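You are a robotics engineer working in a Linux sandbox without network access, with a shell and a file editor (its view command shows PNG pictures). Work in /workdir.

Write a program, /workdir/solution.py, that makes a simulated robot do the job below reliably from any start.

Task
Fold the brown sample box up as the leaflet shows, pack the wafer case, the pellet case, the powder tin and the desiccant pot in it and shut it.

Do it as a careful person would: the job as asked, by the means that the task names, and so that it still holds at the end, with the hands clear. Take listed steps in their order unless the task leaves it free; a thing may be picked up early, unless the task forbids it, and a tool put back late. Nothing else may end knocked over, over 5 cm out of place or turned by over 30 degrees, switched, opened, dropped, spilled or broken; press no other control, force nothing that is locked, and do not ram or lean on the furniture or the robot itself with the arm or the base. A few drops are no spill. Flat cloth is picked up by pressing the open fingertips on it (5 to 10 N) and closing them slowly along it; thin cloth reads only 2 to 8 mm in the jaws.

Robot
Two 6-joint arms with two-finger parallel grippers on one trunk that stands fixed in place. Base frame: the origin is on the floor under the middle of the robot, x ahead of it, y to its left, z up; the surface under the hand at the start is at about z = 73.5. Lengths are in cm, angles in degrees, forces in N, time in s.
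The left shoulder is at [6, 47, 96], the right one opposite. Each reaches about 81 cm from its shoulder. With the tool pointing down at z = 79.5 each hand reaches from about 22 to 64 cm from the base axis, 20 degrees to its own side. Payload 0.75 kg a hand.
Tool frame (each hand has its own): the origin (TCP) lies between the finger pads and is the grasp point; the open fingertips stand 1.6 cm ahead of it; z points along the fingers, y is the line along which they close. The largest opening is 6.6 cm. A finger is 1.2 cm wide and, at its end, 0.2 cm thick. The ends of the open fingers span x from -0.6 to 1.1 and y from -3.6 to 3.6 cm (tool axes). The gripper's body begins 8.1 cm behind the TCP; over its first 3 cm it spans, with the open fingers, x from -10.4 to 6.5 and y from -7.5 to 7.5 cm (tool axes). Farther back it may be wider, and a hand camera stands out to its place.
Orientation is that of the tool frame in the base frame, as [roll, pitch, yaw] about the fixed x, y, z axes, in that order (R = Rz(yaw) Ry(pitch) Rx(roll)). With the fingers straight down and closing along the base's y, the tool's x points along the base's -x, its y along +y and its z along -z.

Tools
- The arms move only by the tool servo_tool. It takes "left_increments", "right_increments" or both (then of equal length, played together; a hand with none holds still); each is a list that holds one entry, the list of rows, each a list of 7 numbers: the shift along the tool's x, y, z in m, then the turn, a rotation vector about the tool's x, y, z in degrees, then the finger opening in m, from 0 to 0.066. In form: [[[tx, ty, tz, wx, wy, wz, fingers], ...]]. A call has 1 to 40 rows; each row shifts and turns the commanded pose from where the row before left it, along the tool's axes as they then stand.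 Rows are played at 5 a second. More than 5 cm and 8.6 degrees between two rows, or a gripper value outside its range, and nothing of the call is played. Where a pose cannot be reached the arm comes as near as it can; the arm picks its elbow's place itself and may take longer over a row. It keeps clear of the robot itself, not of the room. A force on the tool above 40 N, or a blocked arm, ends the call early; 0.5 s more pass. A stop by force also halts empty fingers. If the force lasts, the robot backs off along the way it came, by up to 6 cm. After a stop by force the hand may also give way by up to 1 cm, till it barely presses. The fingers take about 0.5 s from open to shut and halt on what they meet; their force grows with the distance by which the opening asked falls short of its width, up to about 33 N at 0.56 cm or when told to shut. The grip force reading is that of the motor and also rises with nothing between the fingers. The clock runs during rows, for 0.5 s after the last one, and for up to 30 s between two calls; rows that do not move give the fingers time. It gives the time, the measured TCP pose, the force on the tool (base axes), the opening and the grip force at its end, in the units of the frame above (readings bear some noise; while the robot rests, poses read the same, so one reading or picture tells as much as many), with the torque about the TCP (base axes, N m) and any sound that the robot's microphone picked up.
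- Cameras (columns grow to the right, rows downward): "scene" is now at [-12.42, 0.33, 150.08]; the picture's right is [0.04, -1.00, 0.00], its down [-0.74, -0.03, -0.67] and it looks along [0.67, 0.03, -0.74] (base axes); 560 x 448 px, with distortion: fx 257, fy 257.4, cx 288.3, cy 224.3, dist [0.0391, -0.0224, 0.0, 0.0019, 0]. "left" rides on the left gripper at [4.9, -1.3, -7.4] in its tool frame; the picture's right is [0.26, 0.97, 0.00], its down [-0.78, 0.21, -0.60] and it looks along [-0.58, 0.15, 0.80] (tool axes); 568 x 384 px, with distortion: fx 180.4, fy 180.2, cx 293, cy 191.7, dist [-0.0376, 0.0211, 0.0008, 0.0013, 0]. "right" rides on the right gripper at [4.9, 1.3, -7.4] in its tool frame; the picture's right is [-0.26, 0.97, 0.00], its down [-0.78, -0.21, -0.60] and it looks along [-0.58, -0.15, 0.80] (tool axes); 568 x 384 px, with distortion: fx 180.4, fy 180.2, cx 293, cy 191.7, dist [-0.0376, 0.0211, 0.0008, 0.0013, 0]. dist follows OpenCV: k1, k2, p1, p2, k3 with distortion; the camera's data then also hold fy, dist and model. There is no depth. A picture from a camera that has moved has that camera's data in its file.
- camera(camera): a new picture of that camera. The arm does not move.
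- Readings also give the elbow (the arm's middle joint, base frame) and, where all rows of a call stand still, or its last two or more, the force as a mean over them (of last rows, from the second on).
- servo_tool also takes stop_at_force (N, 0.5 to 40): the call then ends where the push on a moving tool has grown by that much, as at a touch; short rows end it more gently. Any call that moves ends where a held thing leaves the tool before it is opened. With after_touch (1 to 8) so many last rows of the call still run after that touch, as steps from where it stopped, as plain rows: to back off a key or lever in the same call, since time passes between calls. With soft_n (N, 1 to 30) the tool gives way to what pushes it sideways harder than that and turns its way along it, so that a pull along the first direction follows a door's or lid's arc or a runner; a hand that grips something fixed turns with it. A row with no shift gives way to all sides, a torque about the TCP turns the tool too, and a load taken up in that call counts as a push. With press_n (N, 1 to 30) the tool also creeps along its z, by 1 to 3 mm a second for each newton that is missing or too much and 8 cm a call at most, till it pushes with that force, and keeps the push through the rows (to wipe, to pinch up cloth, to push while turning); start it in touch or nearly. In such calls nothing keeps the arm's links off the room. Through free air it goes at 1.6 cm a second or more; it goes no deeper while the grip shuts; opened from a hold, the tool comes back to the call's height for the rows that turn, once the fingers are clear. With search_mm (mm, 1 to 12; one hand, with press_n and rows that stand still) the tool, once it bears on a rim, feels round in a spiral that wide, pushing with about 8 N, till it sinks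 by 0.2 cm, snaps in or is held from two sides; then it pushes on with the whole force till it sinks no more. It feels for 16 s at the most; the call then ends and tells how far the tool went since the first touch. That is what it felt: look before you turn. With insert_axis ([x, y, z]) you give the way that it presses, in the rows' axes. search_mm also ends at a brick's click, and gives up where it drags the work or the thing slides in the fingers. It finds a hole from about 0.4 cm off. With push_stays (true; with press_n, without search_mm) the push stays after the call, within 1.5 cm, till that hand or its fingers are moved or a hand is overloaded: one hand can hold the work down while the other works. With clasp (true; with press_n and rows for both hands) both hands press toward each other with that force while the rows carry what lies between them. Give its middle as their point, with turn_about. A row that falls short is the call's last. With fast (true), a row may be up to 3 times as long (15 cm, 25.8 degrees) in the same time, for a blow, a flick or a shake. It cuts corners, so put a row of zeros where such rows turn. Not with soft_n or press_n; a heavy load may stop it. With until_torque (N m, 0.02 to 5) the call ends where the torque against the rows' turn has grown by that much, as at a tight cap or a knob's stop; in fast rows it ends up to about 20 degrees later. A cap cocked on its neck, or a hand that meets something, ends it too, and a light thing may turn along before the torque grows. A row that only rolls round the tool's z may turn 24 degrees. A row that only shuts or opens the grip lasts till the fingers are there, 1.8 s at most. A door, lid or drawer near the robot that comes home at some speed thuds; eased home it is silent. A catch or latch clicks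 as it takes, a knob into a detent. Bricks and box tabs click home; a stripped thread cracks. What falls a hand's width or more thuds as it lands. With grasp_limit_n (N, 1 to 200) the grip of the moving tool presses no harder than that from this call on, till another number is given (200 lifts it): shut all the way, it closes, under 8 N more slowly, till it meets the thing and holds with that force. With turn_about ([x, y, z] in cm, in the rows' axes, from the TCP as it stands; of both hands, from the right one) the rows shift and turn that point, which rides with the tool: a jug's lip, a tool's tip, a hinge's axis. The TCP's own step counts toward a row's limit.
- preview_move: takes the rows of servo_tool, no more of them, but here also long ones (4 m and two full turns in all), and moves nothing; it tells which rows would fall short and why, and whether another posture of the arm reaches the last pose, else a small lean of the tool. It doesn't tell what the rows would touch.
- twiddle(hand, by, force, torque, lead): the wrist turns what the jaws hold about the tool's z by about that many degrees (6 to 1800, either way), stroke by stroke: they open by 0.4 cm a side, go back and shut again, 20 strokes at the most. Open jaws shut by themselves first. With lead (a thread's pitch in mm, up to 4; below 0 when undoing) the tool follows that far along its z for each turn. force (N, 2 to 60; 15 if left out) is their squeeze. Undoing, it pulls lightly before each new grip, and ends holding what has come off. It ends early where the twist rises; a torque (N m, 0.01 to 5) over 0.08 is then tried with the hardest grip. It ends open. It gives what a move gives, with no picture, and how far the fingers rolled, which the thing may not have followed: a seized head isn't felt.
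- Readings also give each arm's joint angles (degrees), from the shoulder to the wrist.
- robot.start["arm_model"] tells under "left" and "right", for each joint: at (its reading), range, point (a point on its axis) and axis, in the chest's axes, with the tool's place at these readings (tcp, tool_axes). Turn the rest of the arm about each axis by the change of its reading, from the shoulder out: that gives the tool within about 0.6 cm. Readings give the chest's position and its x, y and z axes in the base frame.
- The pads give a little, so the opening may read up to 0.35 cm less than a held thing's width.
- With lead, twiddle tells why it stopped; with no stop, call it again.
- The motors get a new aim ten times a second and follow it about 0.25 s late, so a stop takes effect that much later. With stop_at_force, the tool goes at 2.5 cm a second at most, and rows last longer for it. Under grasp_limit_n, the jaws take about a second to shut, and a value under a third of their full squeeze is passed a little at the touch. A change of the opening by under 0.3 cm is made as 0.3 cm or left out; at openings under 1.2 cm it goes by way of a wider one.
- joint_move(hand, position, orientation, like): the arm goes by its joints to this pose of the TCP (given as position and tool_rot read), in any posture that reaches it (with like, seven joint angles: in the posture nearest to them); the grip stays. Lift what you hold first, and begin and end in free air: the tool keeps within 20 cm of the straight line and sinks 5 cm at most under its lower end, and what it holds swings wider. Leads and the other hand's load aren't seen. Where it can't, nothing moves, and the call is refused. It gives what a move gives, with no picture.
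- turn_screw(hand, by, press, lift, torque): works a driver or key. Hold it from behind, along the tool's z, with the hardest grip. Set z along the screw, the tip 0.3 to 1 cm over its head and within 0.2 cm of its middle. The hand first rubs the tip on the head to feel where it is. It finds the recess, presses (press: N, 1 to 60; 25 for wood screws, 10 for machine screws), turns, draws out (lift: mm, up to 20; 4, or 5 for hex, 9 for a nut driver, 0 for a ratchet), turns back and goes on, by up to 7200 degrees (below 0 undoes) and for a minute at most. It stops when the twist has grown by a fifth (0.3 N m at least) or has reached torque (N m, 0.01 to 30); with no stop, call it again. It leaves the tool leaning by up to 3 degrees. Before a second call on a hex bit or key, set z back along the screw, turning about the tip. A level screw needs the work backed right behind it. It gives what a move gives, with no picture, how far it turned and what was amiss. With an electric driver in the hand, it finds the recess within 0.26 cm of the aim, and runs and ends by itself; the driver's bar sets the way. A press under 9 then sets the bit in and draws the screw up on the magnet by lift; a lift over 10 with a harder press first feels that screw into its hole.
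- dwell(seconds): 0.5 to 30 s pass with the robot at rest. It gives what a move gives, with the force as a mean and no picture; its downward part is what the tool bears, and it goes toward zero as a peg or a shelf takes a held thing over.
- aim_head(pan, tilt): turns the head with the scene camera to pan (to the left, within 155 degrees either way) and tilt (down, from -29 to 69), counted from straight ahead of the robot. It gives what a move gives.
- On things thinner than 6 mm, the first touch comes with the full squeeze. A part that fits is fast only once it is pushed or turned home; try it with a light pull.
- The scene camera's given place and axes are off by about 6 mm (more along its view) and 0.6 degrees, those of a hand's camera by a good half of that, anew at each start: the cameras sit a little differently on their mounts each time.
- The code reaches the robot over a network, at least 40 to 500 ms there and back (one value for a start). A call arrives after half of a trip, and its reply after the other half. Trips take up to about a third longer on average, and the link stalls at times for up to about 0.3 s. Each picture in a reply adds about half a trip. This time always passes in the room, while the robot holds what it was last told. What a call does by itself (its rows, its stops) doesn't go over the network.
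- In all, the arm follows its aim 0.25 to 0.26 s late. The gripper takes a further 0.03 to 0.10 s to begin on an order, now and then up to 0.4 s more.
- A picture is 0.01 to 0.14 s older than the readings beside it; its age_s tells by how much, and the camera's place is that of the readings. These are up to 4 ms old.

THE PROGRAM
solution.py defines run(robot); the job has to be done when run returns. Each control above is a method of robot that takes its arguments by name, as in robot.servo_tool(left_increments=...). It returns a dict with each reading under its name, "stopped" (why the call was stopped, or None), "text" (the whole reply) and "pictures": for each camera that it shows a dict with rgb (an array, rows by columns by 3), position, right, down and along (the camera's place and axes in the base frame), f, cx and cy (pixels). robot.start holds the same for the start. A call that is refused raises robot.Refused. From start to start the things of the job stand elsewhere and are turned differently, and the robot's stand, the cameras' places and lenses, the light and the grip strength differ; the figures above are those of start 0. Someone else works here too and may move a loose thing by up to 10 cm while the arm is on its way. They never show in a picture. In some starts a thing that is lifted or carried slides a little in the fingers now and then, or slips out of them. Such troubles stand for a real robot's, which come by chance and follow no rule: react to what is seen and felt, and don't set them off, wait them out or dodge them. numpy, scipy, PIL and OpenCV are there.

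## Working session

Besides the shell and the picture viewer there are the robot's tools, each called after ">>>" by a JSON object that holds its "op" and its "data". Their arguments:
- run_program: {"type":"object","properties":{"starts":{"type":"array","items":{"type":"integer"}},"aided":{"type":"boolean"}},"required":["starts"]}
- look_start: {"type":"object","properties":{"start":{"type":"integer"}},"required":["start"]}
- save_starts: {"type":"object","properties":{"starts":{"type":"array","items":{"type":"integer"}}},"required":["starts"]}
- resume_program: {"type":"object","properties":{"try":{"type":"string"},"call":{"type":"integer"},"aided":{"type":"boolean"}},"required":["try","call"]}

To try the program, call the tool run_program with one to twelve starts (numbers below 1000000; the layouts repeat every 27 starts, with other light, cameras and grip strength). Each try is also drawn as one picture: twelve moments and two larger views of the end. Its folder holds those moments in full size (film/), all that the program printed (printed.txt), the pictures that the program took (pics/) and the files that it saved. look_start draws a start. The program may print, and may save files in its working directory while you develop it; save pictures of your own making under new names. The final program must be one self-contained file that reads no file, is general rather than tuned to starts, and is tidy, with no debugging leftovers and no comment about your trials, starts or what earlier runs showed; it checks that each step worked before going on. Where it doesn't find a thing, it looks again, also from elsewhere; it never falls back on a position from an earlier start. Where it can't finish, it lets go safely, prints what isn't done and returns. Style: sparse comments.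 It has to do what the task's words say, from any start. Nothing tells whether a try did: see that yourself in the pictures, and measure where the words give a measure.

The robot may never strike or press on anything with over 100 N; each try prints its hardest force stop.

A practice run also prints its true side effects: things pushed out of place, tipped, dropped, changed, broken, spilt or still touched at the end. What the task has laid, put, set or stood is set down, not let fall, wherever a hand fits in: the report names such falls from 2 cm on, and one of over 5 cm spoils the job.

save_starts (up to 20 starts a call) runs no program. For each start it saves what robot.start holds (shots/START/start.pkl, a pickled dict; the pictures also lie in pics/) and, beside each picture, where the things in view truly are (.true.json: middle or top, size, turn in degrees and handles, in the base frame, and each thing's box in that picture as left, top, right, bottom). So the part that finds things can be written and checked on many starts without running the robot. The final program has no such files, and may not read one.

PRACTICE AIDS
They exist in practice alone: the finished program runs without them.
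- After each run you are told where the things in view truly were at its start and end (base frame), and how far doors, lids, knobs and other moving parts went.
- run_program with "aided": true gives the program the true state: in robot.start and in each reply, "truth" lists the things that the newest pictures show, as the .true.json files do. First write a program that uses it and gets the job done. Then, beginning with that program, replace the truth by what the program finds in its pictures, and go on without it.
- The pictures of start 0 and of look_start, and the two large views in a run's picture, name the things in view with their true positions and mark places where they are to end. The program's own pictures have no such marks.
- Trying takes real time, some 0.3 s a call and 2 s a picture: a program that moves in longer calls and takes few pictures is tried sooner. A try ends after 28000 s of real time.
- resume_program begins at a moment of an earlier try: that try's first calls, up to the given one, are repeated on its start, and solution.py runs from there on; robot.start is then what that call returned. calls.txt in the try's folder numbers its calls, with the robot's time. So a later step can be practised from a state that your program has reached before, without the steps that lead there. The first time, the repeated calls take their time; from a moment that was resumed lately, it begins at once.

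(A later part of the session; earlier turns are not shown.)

```bash
cd /workdir && sed -n 1,420p job.py
```

```text
# ---------------------------------------------------------------- at the table

# For the calibration: how far the camera swings outward, the hand tilts back and outward, and its height.
SURVEY = ((20, 0, 10, 16), (0, -5, 35, 8), (-15, 25, 5, 7), (45, -15, -5, 9),
          (90, 25, 10, 7), (100, -22, 28, 8), (80, 0, 0, 11), (30, 10, 25, 6))
NAMES = {-1: 'near ', 1: 'far '}


def anywhere(name, low=.1, high=110):
    return [{name: a} for a in np.arange(low, high, 9)]


class Bench:
    """The hands, the eyes and the box. The `fore` hand works at the box's front, the `aft` hand at its lid."""

    def __init__(self, robot):
        self.robot, self.body = robot, Body(robot)
        self.eyes, self.move = Eyes(self.body), self.body.move
        self.box, self.doubts = None, []

    def axes(self):
        return self.box.axes.T[:2]

    def across(self, arm, lean=0., tilt=0.):
        """Hand axes that close across the box and lean to the arm's own end of it."""
        U, V = self.axes()
        return hand(U, tilt, V if arm is self.aft else -V, lean)

    def along(self, arm, tilt):
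        """Hand axes that close along the box and tilt to the arm's own end of it."""
        U, V = self.axes()
        return hand(V if arm is self.aft else -V, tilt, -U, 0)

    def handy(self, v, span):
        """The u, within `span`, at which the arms reach the box best at v."""
        return np.clip(42 - self.box.at(0, v)[0], -span, span)

    def rise(self, arm, height):
        p = arm.aimed()[0]
        return [Way(rows=2)] * bool(arm.push.any()) + [Way([p[0], p[1], max(p[2], TABLE + height)], give=35)]

    def withdraw(self, arm):
        """Takes a hand up and to its own end of the box."""
        v = -12 if arm is self.fore else 30 if self.box.angle['front'] > 78 else 24
        spot = self.box.at(self.handy(v, 3) - 2, v, 12)
        return arm, self.rise(arm, 11) + [Way(spot, self.along(arm, 22), step=4.5, give=35)]

    def part(self):
        self.move(self.withdraw(self.fore), self.withdraw(self.aft), grasp_limit_n=200)
        self.body.settle()

    def aside(self):
        self.move(*[(arm, self.rise(arm, 14) + [Way([32, arm.shoulder[1], 96], DOWN, 6.6, step=4.5, give=30)])
                    for arm in self.body.arms], grasp_limit_n=200)
        self.body.settle()

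    def let_go(self):
        """Eases off, opens the fingers and backs out along them."""
        plans = []
        for arm in self.body.arms:
            p, R = arm.aimed()
            back = 7 * R[:, 2] * (p[2] < TABLE + 20)
            plans.append((arm, [Way(rows=2), Way(gap=arm.opening + 1.5, rows=2), Way(p - back, step=2, give=40)]))
        self.move(*plans)

    def scenes(self):
        """Pictures of the table with the hands aside: straight on, then with the head turned to either side."""
        self.aside()
        yield self.eyes.take(self.eyes.head)[0]
        pan, tilt = self.robot.start['head pan, tilt']
        for swing in 20, -20:
            self.body.call('aim_head', pan=pan + swing, tilt=tilt)
            view = self.eyes.take(self.eyes.head)[0]
            self.body.call('aim_head', pan=pan, tilt=tilt)
            yield view

    def find_box(self):
        for scene in self.scenes():
            if self.box and self.eyes.follow(self.box, [scene], self.doubts, .8):
                return scene
            found = self.eyes.search(scene, *((self.box.angle, [self.box.lid]) if self.box else ()))
            if self.eyes.follow(found, [scene], self.doubts):
                self.box = found
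                self.fore, self.aft = (self.body.right, self.body.left)[::found.lid]
                return scene
        raise Failed('the box is not to be seen')

    def look(self, expected=()):
        self.box.angle.update(expected)
        if not self.eyes.follow(self.box, self.eyes.take(*self.eyes.holders), self.doubts):
            raise Failed('the box is not where it was')
        return self.box.angle

    def survey(self, swing, back, out, height):
        plans = []
        for arm, v in (self.fore, -9), (self.aft, 21):
            R = turn([arm.sign * out, -back, 0]) @ rz(arm.sign * swing) @ DOWN
            sight = R @ [-.25, 0, 1]
            best = self.box.at(self.handy(v, 6), v) + sight / sight[2] * height
            for p in np.linspace(best, [40, -28 * arm.sign, best[2]], 11):
                if arm.reach(p, R, give=0) is not None:
                    break
            plans.append((arm, [Way(p, R, 6.6, step=4.5)]))
        self.move(*plans)
        return self.eyes.take(*self.body.arms)

    def calibrate(self):
        """Learns where the hands and cameras truly are, from many views of the flat blank."""
        self.find_box()
        before = self.box.corners()
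        views = [view for pose in SURVEY for view in self.survey(*pose)]
        views.append(self.find_box())
        if np.abs(self.box.corners() - before).max() > .4:
            return False
        share = self.eyes.fit(self.box, views, (4, 3, 2, 1.2, .7, .4, .25, .25), learn=True)
        for arm in self.body.arms:
            self.eyes.sight_fingers(arm, [view for view in views if view.holder is arm])
        self.edge = bare_table(views[-1])[2]
        return share > .8

    def place(self, work):
        """Where the box lies best within both arms' reach for a piece of work."""
        x, y, yaw = {'near side': (np.clip(self.edge + 15.5, 43, 48), -3, 0),
                     'walls': (41.5, -6.2, -5),
                     'far wing': (41.5, -12.5, 8),
                     'near wing': (np.clip(self.edge + 14.3, 44, 47.3), -16.5, 0),
                     'packing': (42, -4, 0)}[work]
        return Box(x, y * self.box.lid, yaw * self.box.lid, self.box.lid)

    def prop(self, arm, u, v, tilt, force=18):
        """Bears down on the card with shut fingers."""
        at = self.box.at
        return arm, self.rise(arm, 9) + [Way(at(u, v, 9), self.along(arm, tilt), 0, give=30), Way(rows=2),
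                                         Way(at(u, v, 1.5), give=30), Way(at(u, v, CARD + .1), step=.5),
                                         Way(push=-force * UP, rows=4)]

    def shift(self, work, within=1.):
        """Slides the box to its place under two fingertips. An arm that pushes outward jams if it bears hard."""
        goal = self.place(work)
        for _ in range(3):
            if max(np.linalg.norm(goal.at(0, v) - self.box.at(0, v)) for v in (-8, 22)) < within:
                return
            holds = [(arm, self.handy(v, 4), v) for arm, v in ((self.fore, -1 if self.box.angle['front'] else -10.5),
                                                               (self.aft, 20))]
            self.move(*[self.prop(arm, u, v, 17, 7) for arm, u, v in holds])
            boxes = [Box(*pose, goal.lid) for pose in np.linspace(self.box.pose, goal.pose, 6)]
            plans = []
            for arm, u, v in holds:
                path = [box.at(u, v, arm.tip()[2] - TABLE) for box in boxes]
                pull = (path[-1] - path[0]) / max(np.linalg.norm(path[-1] - path[0]), 1)
                push = (7 - 3 * pull @ unit(path[0] - arm.shoulder)) * (.6 * pull - UP)
                plans.append((arm, [Way(p, self.along(arm, 17), push=push, rows=2, give=30) for p in path] +
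                              [Way(push=push, rows=2)]))
            self.move(*plans)
            self.box.pose = goal.pose.copy()
            self.part()
            self.look()


# ---------------------------------------------------------------- folding

PINCHES = [(12, 16), (15, 22), (9, 21)]     # squeeze and downward force
FRONT = [dict(front=f, top=t, inner=i) for f, t, i in (
    (.1, .1, .1), (.1, 4, 8), (20, 4, 7), (35, 5, 7), (37, 33, 6), (45, 45, 25), (50, 45, 60), (90, 88, 92))]
LID = [dict(back=b, lid=a) for b, a in (
    (.1, .1), (10, 3), (17, 2), (26, 2), (42, 4), (46, 25), (46, 46), (65, 55), (80, 65), (88, 80), (90, 90))]


def rest(angle):
    """The angle that a crease springs back to."""
    return .555 * angle - 4.2


class Folding(Bench):
    def pinch_up(self, arm, squeeze, force, hinge, out, side, length, angle):
        """One finger stands beside a flat flap's crease, the other takes it by its edge, and the hand tips over."""
        hinge, out, side = self.box.at(*hinge), self.box.axes @ [*out, 0], self.box.axes @ [*side, 0]
        gap, press = min(6.6, length + 2.2), -force * UP
        R, beside = hand(out, 5.5, side, 0), hinge + (length + .45) * out
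        outer, inner = finger(R, out, gap), finger(R, -out, gap)
        self.move((arm, self.rise(arm, 7) + [Way(beside + 7 * UP, R, gap, point=outer), Way(beside + 1.6 * UP, point=outer),
                                             Way(beside + .8 * UP, step=.4, point=outer)]), grasp_limit_n=200)
        arm.trim()
        self.move((arm, [Way(beside, step=.3, point=outer), Way(push=press, rows=4, point=outer)]))

        # The outer fingertip has to skim the table, to meet an edge that is so thin.
        table, tilt = arm.tip(outer), -.5
        foot = table - gap * out + CARD * UP
        for _ in range(4):
            self.move((arm, [Way(foot, hand(out, tilt, side, 0), push=press, rows=3, point=inner)]))
            foot, excess = arm.tip(inner), arm.tip(outer)[2] - table[2] - .07
            if abs(excess) < .05:
                break
            tilt += atan2(excess, gap)
        self.move((arm, [Way(gap=length - .5, push=press), Way(push=press, rows=5)]), grasp_limit_n=squeeze)
        inner = finger(R, -out, arm.opening)
        foot, last = arm.tip(inner), -atan2(length * sin(angle), arm.opening - length + length * cos(angle))
        for tilt, rows in zip(np.linspace(tilt, last, 7)[1:], (4, 3, 3, 3, 3, 3)):
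            self.move((arm, [Way(foot, hand(out, tilt, side, 0), push=press - 4 * out, rows=rows, point=inner)]))
            if arm.grip < 2:
                break
        held, foot = arm.grip > 2, arm.tip(inner)
        self.move((arm, [Way(push=press / 4, rows=2, point=inner), Way(gap=length + 1.6, point=inner),
                         Way(foot + UP + .4 * out, point=inner), Way(foot + 3 * UP + 1.5 * out, rows=2, point=inner)]))
        return held

    def start_flap(self, arm, started, *where):
        """Creases a flat flap, so that its edge stays off the table; `started` is how it then stands."""
        for squeeze, force in PINCHES:
            if sum(self.box.angle[name] for name in started) > 7:
                break
            held = self.pinch_up(arm, squeeze, force, *where)
            self.part()
            self.look(started if held else ())
        return sum(self.box.angle[name] for name in started) > 7

    def go_under(self, arm, edge, out, R, gap, low=0.):
        """Brings the outer fingertip near a raised edge, and gives the ways that take it underneath."""
        outer, spot = finger(R, out, gap), edge - (.7 * (edge[2] - TABLE) - low) * UP
        self.move((arm, [Way(spot + 1.2 * out + 6 * UP, R, gap, point=outer), Way(spot + 1.2 * out + 1.5 * UP, point=outer),
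                         Way(spot + 1.2 * out + .7 * UP, step=.4, point=outer)]))
        arm.trim()
        return [Way(spot + 1.2 * out, step=.35, point=outer), Way(spot - .7 * out, push=-1.5 * out, step=.5, point=outer)]

    def sweep(self, arm, name, hinge, out, side, length, top, more, early, late):
        """Bends a started flap over to `top` degrees, with `more` force at the last; the hand's tilt and lean go
        from `early` to `late`."""
        hinge, out, side = self.box.at(*hinge), self.box.axes @ [*out, 0], self.box.axes @ [*side, 0]
        R, S = (hand(out, tilt, side, lean) for tilt, lean in (early, late))
        start, low = min(self.box.angle[name], 40), .45 * sin(early[1])
        gap = 4 * (start < 40)
        outer = finger(R, out, gap)

        def arc(a, force, R=None, step=.6, r=length - 1.15):
            normal = cos(a) * UP - sin(a) * out
            return Way(hinge + (.12 + low * abs(cos(a))) * UP + r * (cos(a) * out + sin(a) * UP) - .12 * normal, R,
                       push=force * normal, step=step, point=outer)
        ways = self.go_under(arm, hinge + length * (cos(start) * out + sin(start) * UP), out, R, gap, low)
        self.move((arm, ways + [arc(22, 3, step=.5, r=length - .9), arc(38, 4), arc(60, 4, S)]))
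        self.move((arm, [arc(a, 5) for a in np.linspace(60, top - 24, 6)[1:]] +
                   [arc(top, 5 + more, step=.4), arc(top, 5 + more)]), firm=True)
        back = [arc(a, force, step=1.5) for a, force in zip(np.linspace(top, rest(top) - 25, 5)[1:], (2, 1, 0, 0))]
        self.move((arm, back + [Way(back[-1].p + 5 * UP, point=outer)]))

    def fold_flap(self, arm, name, prop, pinch_at, hinge, out, side, length, top, more, early, late):
        """Starts a flap if it lies flat, then bends it far enough over to stand by itself; gives its angle."""
        if not self.start_flap(arm, {name: 14}, pinch_at, out, side, length, 37):
            return 0
        A = self.box.axes
        over = self.box.at(*np.add(hinge, np.multiply(out, length - 1)), 7)
        self.move((arm, [Way(over, hand(A @ [*out, 0], early[0], A @ [*side, 0], early[1]))]))
        self.move(self.prop(self.aft if arm is self.fore else self.fore, *prop))
        self.sweep(arm, name, hinge, out, side, length, top, more, early, late)
        self.move(self.withdraw(arm))
        self.part()
        return self.look({name: rest(top - 8)})[name]

    def fold_side(self, s):
        name = NAMES[s] + 'side'
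        self.doubts = [anywhere(name)] + [anywhere(NAMES[s] + ear, -36.1, 10) for ear in ('front ear', 'back ear')]
        self.shift('walls' if s > 0 else 'near side')
        tilts = ((22, 28), (10, 25)) if s > 0 else ((26, 5), (5, 15))
        return self.fold_flap(self.fore, name, (-2 * s, 5, 35), (8.1 * s, -5.5), (8.1 * s, -4.5), (s, 0), (0, -1),
                              4.85, 156, 13, *tilts) > 68

    def fold_wing(self, s):
        name = NAMES[s] + 'wing'
        self.doubts = [anywhere(name)]
        self.shift(name)
        tilts = ((22, 28), (10, 28)) if s > 0 else ((26, 10), (8, 20))
        return self.fold_flap(self.aft, name, (-2.5 * s, 16.5, 22, 22), (7.75 * s, 23), (7.75 * s, 23), (s, 0), (0, 1),
                              3.95, 178, 7, *tilts) > 88 - 2 * self.tries

    def fold_lid_flap(self):
        """Leaves the flap short of square, so that its spring holds the lid shut."""
        self.doubts = [anywhere('flap')]
        self.shift('near wing', 2)
        return self.fold_flap(self.aft, 'flap', (0, 15, 22, 22), (-3, 26.7), (-3, 26.7), (0, 1), (-1, 0),
                              3.98, 110, 0, (30, 0), (28, 0)) > 46

    def fold_ear(self, arm, s, top=170):
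        end, name = (1, NAMES[s] + 'back ear') if arm is self.aft else (-1, NAMES[s] + 'front ear')
        side = {NAMES[s] + 'side': max(self.box.angle[NAMES[s] + 'side'], 80)}
        start = 50 if self.box.angle[name] > 70 else -60

        def spot(a):
            return self.box.on(name, [s * 11.1, end * 11.4, -.5], **side, **{name: a})
        ways = self.rise(arm, 8) + [Way(spot(start) + 5 * UP, self.across(arm, 30, -15 if s > 0 else 0), 0),
                                    Way(spot(start), step=1.5)]
        self.move((arm, ways + [Way(spot(a), step=1.2) for a in np.arange(top, start, -21)[::-1]]))
        self.move((arm, [Way(spot(a), step=2) for a in np.linspace(150, 65, 5)] + [Way(spot(65) + 5 * UP)]))
        self.box.angle[name] = 84

    def nudge(self, s):
        """Takes up the slack that folding the ears has left in a side's crease."""
        name = NAMES[s] + 'side'

        def spot(a, clear=.4):
            return self.box.on(name, [s * 12, -4.5, -clear], **{name: a})
        self.move((self.fore, self.rise(self.fore, 8) + [
            Way(spot(55, 2.6) + 5 * UP, self.across(self.fore, 25, -6 * s), 0), Way(spot(55, 2.6) + UP, step=1.5),
            Way(spot(75), step=1.5), Way(spot(97), step=.6), Way(spot(65, 1), step=1), Way(spot(65, 1) + 5 * UP)]))

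    def fold_ears(self, which):
        names = {s: NAMES[s] + which + ' ear' for s in (1, -1)}
        self.doubts = [anywhere(side + 'side', 55, 100) for side in NAMES.values()]
        self.doubts += [anywhere(name, -36.1, 100) for name in names.values()]
        self.shift('walls', 2)
        back = which == 'back'
        self.move(self.prop(self.fore, 0, -5, 35) if back else self.prop(self.aft, 0, 3.3, 35))
        for s, name in names.items():
            if self.box.angle[name] < 60:
                self.fold_ear(self.aft if back else self.fore, s)
                if not back:
                    self.nudge(s)
        self.part()
        angle = self.look()
        return min(angle[name] for name in names.values()) >= 60

    def brace(self):
        """Clamps the near side and bears down, which holds the box and stops the front wall."""
        arm, at = self.aft, self.box.at
        self.move((arm, self.rise(arm, 9) + [
            Way(at(-10, 2, 8), self.across(arm, 32, -15), 5), Way(at(-8.9, 1, 2.8), step=1.5),
            Way(at(-8.4, .5, 1.3), gap=3, rows=2), Way(gap=0, rows=6), Way(rows=2),
            Way(at(-8.2, .5, .6), push=-18 * UP, rows=4)]), grasp_limit_n=25)

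    def stand_side(self):
        self.move((self.aft, [Way(self.box.at(-8.1, .5, .6), self.across(self.aft, 32, 1), push=self.aft.push, rows=6)]))

    def on_wall(self, front, top, inner, tilt, gap, force, towards=1, r=3.4, clear=0., step=.8):
        """A fingertip on the outer face of the inner wall, r from its crease."""
        V, R, a = self.axes()[1], self.along(self.fore, tilt), front + top + inner
        return Way(self.box.on('inner', [3.5, -13.2 - r, -.25 - clear], front=front, top=top, inner=inner), R, gap,
                   force * (cos(a) * UP + sin(a) * V), step=step, point=finger(R, towards * V, gap))

    def raise_front(self):
        """Lifts the front wall by the inner wall's edge, and creases the wall's top.

        A short lever sees to it that the top's crease gives, and not the inner wall's beside it."""
        arm, at, V = self.fore, self.box.at, self.axes()[1]

        def push(front, top, force, gap=6.6, r=1.6, **options):
            return self.on_wall(front, top, 11, 32, gap, force, -1, r, **options)
        ways = self.go_under(arm, self.box.on('inner', [3.5, -17.8, -CARD / 2]), -V, self.along(arm, 32), 4)
        self.move((arm, ways + [push(8, 2, 1, 4, 3.6), push(24, 3, 1, 4, 2.8), push(45, 4, 1.5, 5), push(78, 6, 2)]))
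        self.stand_side()
        self.move((arm, [push(90, 20, 6, step=.4), push(90, 52, 7, step=.4)]))
        self.move((arm, [push(90, 72, 8, step=.3), push(89, 92, 9, step=.3), push(89, 92, 9)]))
        self.move((arm, [push(88, 55, 1), push(75, 40, 0, step=1.2), push(36, 36, 0, clear=1, step=1.5),
                         push(36, 36, 0, r=6.5, clear=1, step=2), Way(at(3.5, -18, 10))]))

    def roll_front(self):
        """Rolls the inner wall over the ears and down, till the fingers are astride the double wall."""
        arm, rolled = self.fore, self.box.angle['inner']

        def push(front, top, inner, *a, **k):
            return self.on_wall(front, top, max(inner, rolled), *a, **k)
        self.move((arm, [push(40, 30, 10, 42, 4.5, 0, clear=2, step=2), push(47, 40, 10, 42, 4.5, 0),
                         push(70, 50, 12, 40, 5, 2), push(88, 55, 15, 32, 6, 4)]), grasp_limit_n=200)
        for way in push(88, 80, 20, 20, 6, 6), push(85, 90, 35, 10, 5, 7), push(87, 90, 58, 3, 3.2, 7):
            self.move((arm, [way]))

    def seat_front(self):
        """Squeezes the double wall and presses it down till its tabs click into their slots."""
        arm, at, V, heard = self.fore, self.box.at, self.axes()[1], self.body.clicks
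        self.move((arm, [Way(at(3.5, -7.33, 1.3), self.along(arm, 0), 1.8, 2 * V, rows=3, step=1.5)]))
        for _ in range(3):
            self.move((arm, [Way(gap=0, push=2 * V, rows=3), Way(at(3.5, -7.33, 1.7), push=2 * V + 3 * UP, rows=3),
                             Way(push=2 * V + 3 * UP, rows=2)]), grasp_limit_n=200)
            self.move((arm, [Way(at(3.5, -7.33, .8), push=2 * V - 22 * UP, rows=6), Way(push=2 * V - 22 * UP)]),
                      firm=True, grasp_limit_n=14)
            if self.body.clicks >= heard + 2:
                break
        self.move((arm, [Way(push=-4 * UP, rows=2), Way(gap=3, rows=4), Way(at(3.5, -7.33, 8))]))

    def locked(self):
        angle = self.box.angle
        return angle['front'] > 78 and angle['top'] + angle['inner'] > 150

    def lock_front(self):
        arm, locked = self.fore, self.locked()
        self.doubts = [FRONT] + [anywhere(side + 'side', 45, 100) for side in NAMES.values()]
        if self.box.angle['front'] < 12:
            self.shift('walls', 1.5)
            if not self.start_flap(arm, FRONT[1], (0, -13.2), (0, -1), (-1, 0), 4.6, 42):
                return False
        self.move((arm, [Way(self.box.at(3.5, -19, 10), self.along(arm, 32))]))
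        self.brace()
        if self.box.angle['top'] < 20:
            self.raise_front()
            if self.look(FRONT[4])['front'] < 25:
                return False
        else:
            self.stand_side()
        if locked:
            self.move((arm, [Way(self.box.at(3.5, -7.33, 9), self.along(arm, 0), 2.6), Way(self.box.at(3.5, -7.33, 3), step=1)]))
        else:
            self.move((arm, [Way(self.box.at(3.5, -19, 7), self.along(arm, 40))]))
            self.roll_front()
        self.seat_front()
        if self.body.clicks:
            self.move((arm, [Way(self.box.at(1.5, -7.15, 7), self.across(arm, 3), 5), Way(self.box.at(1.5, -7.15, 5), step=.5),
                             Way(push=-24 * UP, rows=6), Way(push=-24 * UP, rows=2)]), firm=True)
        self.move(self.withdraw(arm))
        self.move((self.aft, [Way(rows=2), Way(gap=3, rows=2), Way(self.box.at(-8.1, 3, 9))]))
        self.part()
        self.look({**FRONT[-1], 'near side': 88, 'far side': 88})
        return self.locked() and (self.body.clicks >= 2 or locked)

    def lean_on_ridge(self):
        at, V = self.box.at, self.axes()[1]
        self.move((self.fore, self.rise(self.fore, 8) + [
            Way(at(0, -7, 7.5), self.along(self.fore, 46), 0), Way(at(0, -6.5, 6), step=1), Way(at(0, -6.5, 5.1), step=.4),
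            Way(push=2 * V - 16 * UP, rows=4)]))

    def tuck_ears(self):
        """Bends the back ears square, now that the sides are firm, to make way for the back wall."""
```

```bash
cd /workdir && sed -n 420,770p job.py
```

```text
        """Bends the back ears square, now that the sides are firm, to make way for the back wall."""
        self.doubts = []
        if not self.box.angle['back']:
            self.shift('packing')
        self.lean_on_ridge()
        for s in 1, -1:
            self.fold_ear(self.aft, s, 173)
        self.part()
        self.look()
        return True

    def on_lid(self, back, lid, tilt, gap, r, force, clear=0., step=1.2):
        """The lower fingertip on the outer face of the lid, r from its crease."""
        V, R, a = self.axes()[1], self.along(self.aft, tilt), back + lid
        return Way(self.box.on('lid', [-2, 12.4 + r, -.25 - clear], back=back, lid=lid), R, gap,
                   force * (cos(a) * UP - sin(a) * V), step=step, point=finger(R, V, gap))

    def lift_lid(self):
        """Lifts the lid by its near wing, so that it stays off the table."""
        arm, V = self.aft, self.axes()[1]

        def spot(a):
            return self.box.on('near wing', [-9.4, 21.5, 0], back=.78 * a, lid=.22 * a, **{'near wing': 93})
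        self.move((arm, [Way(spot(0) + 8 * UP, self.across(arm, 10, 4), 3), Way(spot(0), step=1.5), Way(gap=0, rows=4), Way(rows=2)] +
                   [Way(spot(a), self.across(arm, 10 - a / 2, 4), push=1.5 * UP, step=1) for a in (10, 25, 40, 52)]),
                  grasp_limit_n=8)
        self.move((arm, [Way(spot(22), self.across(arm, 0, 4), step=1.5), Way(gap=3, rows=2), Way(spot(22) + 7 * UP - 2 * V),
                         Way(self.box.at(0, 31, 15), self.along(arm, 30))]))

    def take_lid(self):
        """Ways that get the raised end of the lid between the aft hand's fingers, and push it half way up."""
        back, lid = self.box.angle['back'], self.box.angle['lid']
        return ([self.on_lid(back, lid, 40, 6.6, r, 0, 1, 2.5) for r in (22, 12.8)] +
                [self.on_lid(a, 9, 42, 6.6, 12.6, 1) for a in np.arange(54, back + 6, -15)[::-1]])

    def raise_back(self):
        at, V, fore, aft, push = self.box.at, self.axes()[1], self.fore, self.aft, self.on_lid
        self.doubts = [LID]
        self.move((fore, [Way(at(0, -7.33, 9), self.along(fore, -3), 2.6), Way(at(0, -7.33, 3.6), step=1.5), Way(gap=0, rows=4),
                          Way(rows=2), Way(push=3 * V - 15 * UP, rows=4)]), grasp_limit_n=30)
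        if self.box.angle['back'] + self.box.angle['lid'] < 10:
            self.lift_lid()
            self.look(LID[1])
        if self.box.angle['back'] + self.box.angle['lid'] >= 10:
            self.move((aft, self.take_lid() + [push(*a, 42, 6.6, 12.6, 1) for a in ((73, 13), (89, 16))]), grasp_limit_n=200)
            self.move((aft, [push(68, 12, 40, 6.6, 13, 0, step=2)] + [push(41, 3, 40, 6.6, r, 0, 1, 2) for r in (13, 22)]))
            self.box.angle.update(LID[4])
        self.move((fore, [Way(rows=2), Way(gap=2.6, rows=2)]))
        self.part()
        return self.look()['back'] > 20

    def astride(self, lid, flap, r, force, gap=None, tilt=None, clear=0., step=1.):
        """One fingertip on the lid, r from its crease, the other on the flap."""
        V = self.axes()[1]
        top = self.box.on('lid', [1.5, 12.4 + r, -.15], back=89, lid=lid)
        span = top - self.box.on('flap', [1.5, 29.5, -.15], back=89, lid=lid, flap=flap)
        gap = np.linalg.norm(span) if gap is None else gap
        R = self.along(self.fore, atan2(span[2], span @ V) if tilt is None else tilt)
        return Way(top + clear * (UP - V / 7), R, gap, force[0] * V - force[1] * UP, step=step, point=finger(R, V, gap))

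    def swing_lid(self):
        """The aft hand swings the lid over and hands it to the fore hand, which bends the flap in."""
        at, V, fore, aft, push, pinch = self.box.at, self.axes()[1], self.fore, self.aft, self.on_lid, self.astride
        self.lean_on_ridge()
        self.move((aft, self.take_lid() + [push(*a, 1.5) for a in ((70, 12, 46, 6.6, 12.5), (89, 18, 54, 6.6, 12.2),
                                                                   (90, 38, 57, 6.6, 11.5), (90, 46, 57, 0, 10.5))]))
        self.move((fore, [Way(rows=2), Way(at(0, -11, 8)), Way(at(1.5, -12, 16), self.along(fore, 20)),
                          pinch(55, 73, 12.3, (0, 0), 6.6, 12, 4, 2.5)]))
        self.move((aft, [push(90, 55, 55, 0, 10.3, 1.8)]))
        self.move((fore, [pinch(55, 73, 12.3, (0, 1), 6.6, 12), pinch(64, 73, 12.3, (0, 1.5), 6.6, 12)]))
        self.move((aft, [push(90, 55, 55, 0, 9, 0, 1.5), Way(at(1.5, 11, 9), self.along(aft, 40), step=2),
                         Way(at(1.5, 10, 3.6), step=2), Way(at(1.5, 8.1, 3.6), push=-V, step=.5)]))
        self.move((fore, [pinch(64, 60, 12.2, (0, 1.5)), pinch(65, 85, 12, (1.5, 2), step=.3),
                          pinch(67, 110, 11.8, (2, 3), step=.25)]),
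                  (aft, [Way(push=-V, rows=3), Way(at(1.5, 8.1, 3.6), push=-2 * V, rows=5)]), grasp_limit_n=200)
        self.move((fore, [pinch(80, 110, 11.6, (2, 3), step=.5)]))
        self.move((fore, [pinch(82, 90, 11.6, (1, 3), 4.2, 18), pinch(84, 90, 11.6, (0, 4), 4.2, 0)]))

    def shut_lid(self):
        self.doubts, press = [LID], self.astride
        if self.box.angle['back'] + self.box.angle['lid'] < 155:
            self.swing_lid()
        else:
            self.move((self.fore, [press(84, 90, 11.6, (0, 0), 3.4, 0, 4, 3)]))
        self.move((self.fore, [press(85, 90, 11.6, (0, 4), 3.4, 0), press(91, 90, 11.6, (0, 8), 3.4, 0, step=.4),
                               press(91, 90, 11.6, (0, 8), 3.4, 0)]))
        self.move((self.fore, [Way(rows=2), Way(self.box.at(0, -10, 13))]), (self.aft, [Way(rows=2), Way(self.box.at(0, 16, 11))]))
        self.part()
        angle = self.look({**LID[-1], 'flap': 85})
        return angle['back'] + angle['lid'] > 175 - self.tries


# ---------------------------------------------------------------- packing

GRIP = TIP - [0, 0, .7]
SLOTS = ((-2.8, 3.7), (3.2, 3.7), (-2.8, -2.3), (3.2, -2.3))


class Packing(Bench):
    def __init__(self, robot):
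        super().__init__(robot)
        self.spots, self.yaws, self.packed = {}, {}, {}
        self.mistaken = {name: [] for name in THINGS}

    def sight(self, view, name, centre, half, least, scale=.1):
        """Looks for a thing in a picture, and notes where it is."""
        others = [spot for other, spot in self.spots.items() if other != name]
        score, spot, yaw = find_thing(view, self.box, name, centre, half, others + self.mistaken[name], scale)
        if score > least:
            self.spots[name], self.yaws[name] = spot, yaw
        return score > least

    def sweeps(self):
        """Pictures of the table from the hands, and the point that each one is aimed at."""
        for arm in self.body.arms:
            for x, y in (36, 55), (50, 45), (52, 24), (36, 26), (45, 8):
                spot = np.array([x, -arm.sign * y, TABLE + 16])
                self.move((arm, [Way(spot, rz(atan2(*(spot - arm.shoulder)[1::-1])) @ DOWN, 6.6, step=4.5, give=30)]))
                yield self.eyes.take(arm)[0], spot + [5, 0, 0]
            self.aside()

    def take_stock(self, scene):
        """Finds the things that are still to pack."""
        self.table = bare_table(scene)
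        missing = [name for name in THINGS if name not in self.packed]
        boxed = {name: self.spots[name] for name in missing if name in self.spots and self.inside(name)}
        for name in missing:
            self.spots.pop(name, None)
        for view in itertools.chain([scene], itertools.islice(self.scenes(), 1, None)):
            missing = [name for name in missing if not self.sight(view, name, (51, 2), (24, 62), .42, .2)]
            if not missing:
                return
        for view, centre in self.sweeps():
            missing = [name for name in missing if not self.sight(view, name, centre, (18, 14), .48)]
            if not missing:
                return self.aside()
        for name in missing:
            if name not in boxed:
                raise Failed('the %s is not to be seen' % name)
            self.spots[name] = boxed[name]

    def grip(self, name, arm, direct):
        """The handiest hand axes to take a thing with; if it goes `direct` into the box, upright and by its width."""
        spot, (length, width) = self.spots[name], THINGS[name][:2]
        home = atan2(*(arm.shoulder - spot)[1::-1])
        step = 30 if not width else 180 if direct and length != width else 90
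        walls = [p for p in self.box.rim() if p[2] > TABLE + 1]
        grips = []
        for lean in (10, 14, 18) if direct else range(5, 41, 5):
            for swing in wrap(np.arange(0, 360, step) + (self.yaws[name] - home if width else 0)):
                side, across = rz(home + swing).T[:2]
                R = hand(across, 0, side, lean)
                if abs(swing) < 95 and arm.reach(self.hold(spot, R) - .3 * (UP + side), R, GRIP, 0) is not None:
                    tips = spot + np.outer([-4, 4], across)
                    room = min([np.linalg.norm((tips - p)[:, :2], axis=1).min() - 3 * (n in THINGS)
                                for n, p in [*self.spots.items(), *enumerate(walls)] if n != name], default=9)
                    grips.append((abs(swing) / 60 + abs(lean - self.lean(arm)) / 10 + 3 * max(1.5 - room, 0), R))
        return min(grips, key=lambda g: g[0])[1] if grips else None

    @staticmethod
    def hold(spot, R):
        """Where the grip goes for a thing that stands on the table."""
        return np.array([spot[0], spot[1], TABLE + 1.15 + .45 * np.hypot(*R[:2, 2])])

    def lean(self, arm):
        return 18 if arm is self.aft else 10

    def plan(self, name, packing):
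        """The arm and hand axes to take a thing with, and whether it can go into the box like that."""
        arms = self.body.arms[::1 if sum(p[1] > self.spots[name][1] for p in self.spots.values()) < 2 else -1]
        for arm, direct in itertools.product(arms, (packing, False)):
            R = self.grip(name, arm, direct)
            if R is not None:
                return arm, R, direct
        raise Failed('the %s is out of reach' % name)

    def approach(self, name, packing):
        """Hovers over a thing till the hand's own picture has it where it was thought to be."""
        last = None
        for _ in range(4):
            arm, R, direct = self.plan(name, packing)
            if last not in (None, arm):
                self.aside()
            spot, yaw, last = self.spots[name], self.yaws[name], arm
            self.move((arm, self.rise(arm, 10) + [Way(self.hold(spot, R) + 9 * UP, R, 6.6, step=4.5, point=GRIP),
                                                  Way(self.hold(spot, R) + 6.5 * UP, point=GRIP)]))
            view = self.eyes.take(arm)[0]
            if not (self.sight(view, name, spot, (12, 12), .45) or self.sight(view, name, spot, (3, 3), .33)):
                self.mistaken[name] = self.mistaken[name][-1:] + [spot]
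                raise Failed('the %s is not where it was' % name)
            plan = self.plan(name, packing)
            if plan[0] is arm and np.linalg.norm(self.spots[name] - spot) < 1.5 and np.linalg.norm(rotvec(plan[1] @ R.T)) < 25:
                break
        self.mistaken[name] = []
        return plan

    def holds(self, arm, name):
        return any(size and abs(arm.opening + .15 - size) < .55 for size in THINGS[name][:2])

    def carry(self, name, arm, R, goal, S, height):
        """Takes a thing up and sets it down at `goal`, turned to the hand axes S; it goes low but for the last stretch."""
        def way(p=None, R=None, **options):
            return Way(p, R, point=GRIP, give=6, **options)

        def set_down(p):
            self.move((arm, [way(p + UP, step=1.5), way(p, push=-3 * UP, step=.4), way(push=-3 * UP)]))
            held = self.holds(arm, name)
            self.move((arm, [way(gap=arm.opening + .8, rows=2), Way(p + 7 * UP, step=1.5, point=GRIP)]))
            return held
        start = self.hold(self.spots[name], R)
        self.move((arm, [way(start + 3 * UP, R, step=2), way(start, step=1), way(),
                         way(gap=(THINGS[name][1] or THINGS[name][0]) - 1.5, rows=4), way(rows=2)]), grasp_limit_n=12)
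        if not self.holds(arm, name):
            raise Failed('the fingers missed the %s' % name)
        path = np.linspace(start, goal, 25)
        walls = np.array([p for p in self.box.rim() if p[2] > TABLE + 1] + [[0, 0, 0]])
        near = np.linalg.norm((path[:, None] - walls)[..., :2], axis=2).min(1) < 9
        climb = max(near.argmax() - 2, 0) if near.any() else 24
        swing = atan2(*(goal - arm.shoulder)[1::-1]) - atan2(*(start - arm.shoulder)[1::-1])
        half = rz(swing * climb / 24) @ turn(rotvec(rz(-swing) @ S @ R.T) * climb / 24) @ R
        try:
            self.move((arm, [way(start + 3.2 * UP, step=2), way(path[climb] + 3.2 * UP, half),
                             way(path[climb] + height * UP), way(goal + height * UP, S)]))
            if not self.holds(arm, name) or not set_down(goal):
                raise Failed('the %s slipped' % name)
        except Failed:
            if arm.grip > 3 and self.holds(arm, name):
                here = arm.aimed(GRIP)[0]
                self.move((arm, [Way([*here[:2], start[2] + height], point=GRIP), Way(start + height * UP, R, point=GRIP)]))
                set_down(start)
            raise
        finally:
            self.spots[name][:2] = arm.tip(GRIP)[:2]

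    def clearance(self, spots):
        """How far spots lie outside all that the box and the fingers are yet to pass over."""
        boxes = [self.box]
        if not self.box.angle['front']:
            boxes += [self.place('near side'), self.place('walls')]
        corners = np.vstack([box.corners() for box in boxes] + [self.place('packing').corners()] +
                            [self.place('walls').at(3.5, -22)] * (not self.locked()))
        hull = ConvexHull(corners[:, :2]).equations
        return (np.asarray(spots)[..., :2] @ hull[:, :2].T + hull[:, 2]).max(-1)

    def park(self, name, arm, R):
        """Moves a thing to a bare spot that is out of the way and within easy reach."""
        spots, room, _ = self.table
        spot, reach = self.spots[name], np.linalg.norm((spots - arm.shoulder)[:, :2], axis=1)
        others = [np.linalg.norm((spots - p)[:, :2], axis=1) for other, p in self.spots.items() if other != name]
        lack = np.maximum([7 - self.clearance(spots), 6 - room, 10 - np.min(others, 0), reach - 50, 35 - reach,
                           35 - spots[:, 0]], 0).sum(0)
        goal = spots[(30 * lack + np.linalg.norm((spots - spot)[:, :2], axis=1)).argmin()]
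        S = rz(wrap(atan2(*(arm.shoulder - goal)[1::-1]) - atan2(R[1, 0], R[0, 0]))) @ R
        self.carry(name, arm, R, self.hold(goal, R), S, 7.5 if self.box.angle['near side'] else 3.2)

    def make_room(self):
        """Clears the things out of the box's way."""
        for _ in range(8):
            self.take_stock(self.find_box())
            crowding = [name for name in THINGS if name not in self.packed and not self.inside(name)
                        and self.clearance(self.spots[name]) < 4.5]
            if not crowding:
                return True
            name = max(crowding, key=lambda name: self.clearance(self.spots[name]))
            arm, R, _ = self.approach(name, False)
            self.park(name, arm, R)

    def inside(self, name):
        u, v, _ = (self.spots[name] - self.box.at(0, 0)) @ self.box.axes
        return self.locked() and abs(u) < 6.5 and abs(v) < 6

    def pack(self, name):
        self.doubts = []
        free = set(SLOTS) - set(self.packed.values())
        if not self.inside(name):
            arm, R, direct = self.approach(name, True)
            if not direct:
                self.park(name, arm, R)
                return False
            wide = (THINGS[name][1] or THINGS[name][0]) > 4
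            slot = min(free, key=lambda s: 2 * ((s[1] > 0) != (arm is self.aft)) + ((s[0] < 0) != wide))
            self.move(self.withdraw(self.aft if arm is self.fore else self.fore))
            self.carry(name, arm, R, self.hold(self.box.at(*slot), R) + CARD * UP, self.across(arm, self.lean(arm)), 6.5)
        self.move(*[(arm, self.rise(arm, 10) + [Way(self.box.at(-2, v, 10), self.along(arm, 22), 6.6)])
                    for arm, v in ((self.fore, -10), (self.aft, 12))])
        self.look()
        if self.inside(name):
            self.packed[name] = min(free, key=lambda s: np.linalg.norm(self.box.at(*s) - self.spots[name]))
        return name in self.packed


# ---------------------------------------------------------------- the job

class Job(Folding, Packing):
    def regroup(self, step):
        """Gets clear after a mishap, and sees afresh how things stand."""
        self.let_go()
        if step not in (self.calibrate, self.make_room):
            self.make_room()
            self.part()
            self.look()

    def until(self, step, *arguments):
        """Repeats a step till its own check is met."""
        upset = False
        for self.tries in range(7):
            try:
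                if upset:
                    self.regroup(step)
                upset = False
                if step(*arguments):
                    return True
            except Failed as trouble:
                upset = True
                print('Trying again:', trouble)
        return False

    def ready(self):
        self.part()
        return bool(self.look())

    def run(self):
        steps = [('find the blank', self.calibrate), ('make room', self.make_room), ('get ready', self.ready),
                 ('fold the near side up', self.fold_side, -1), ('fold the far side up', self.fold_side, 1),
                 ('fold the back ears in', self.fold_ears, 'back'), ('fold the front ears in', self.fold_ears, 'front'),
                 ('lock the front wall', self.lock_front),
                 ('fold the far wing up', self.fold_wing, 1), ('fold the near wing up', self.fold_wing, -1),
                 ('fold the flap up', self.fold_lid_flap), ('square the back ears', self.tuck_ears),
                 *[('pack the ' + name, self.pack, name)
                   for name in ('wafer case', 'pellet case', 'powder tin', 'desiccant pot')],
                 ('raise the back wall', self.raise_back), ('shut the lid', self.shut_lid)]
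        while steps and self.until(*steps[0][1:]):
            steps.pop(0)
        try:
            if steps:
                self.let_go()
            self.aside()
        except Failed as trouble:
            steps.append(('take the hands away (%s)' % trouble,))
        print('Not done: ' + '; '.join(step[0] for step in steps) if steps else 'The box is folded, packed and shut.')


def run(robot):
    Job(robot).run()
```

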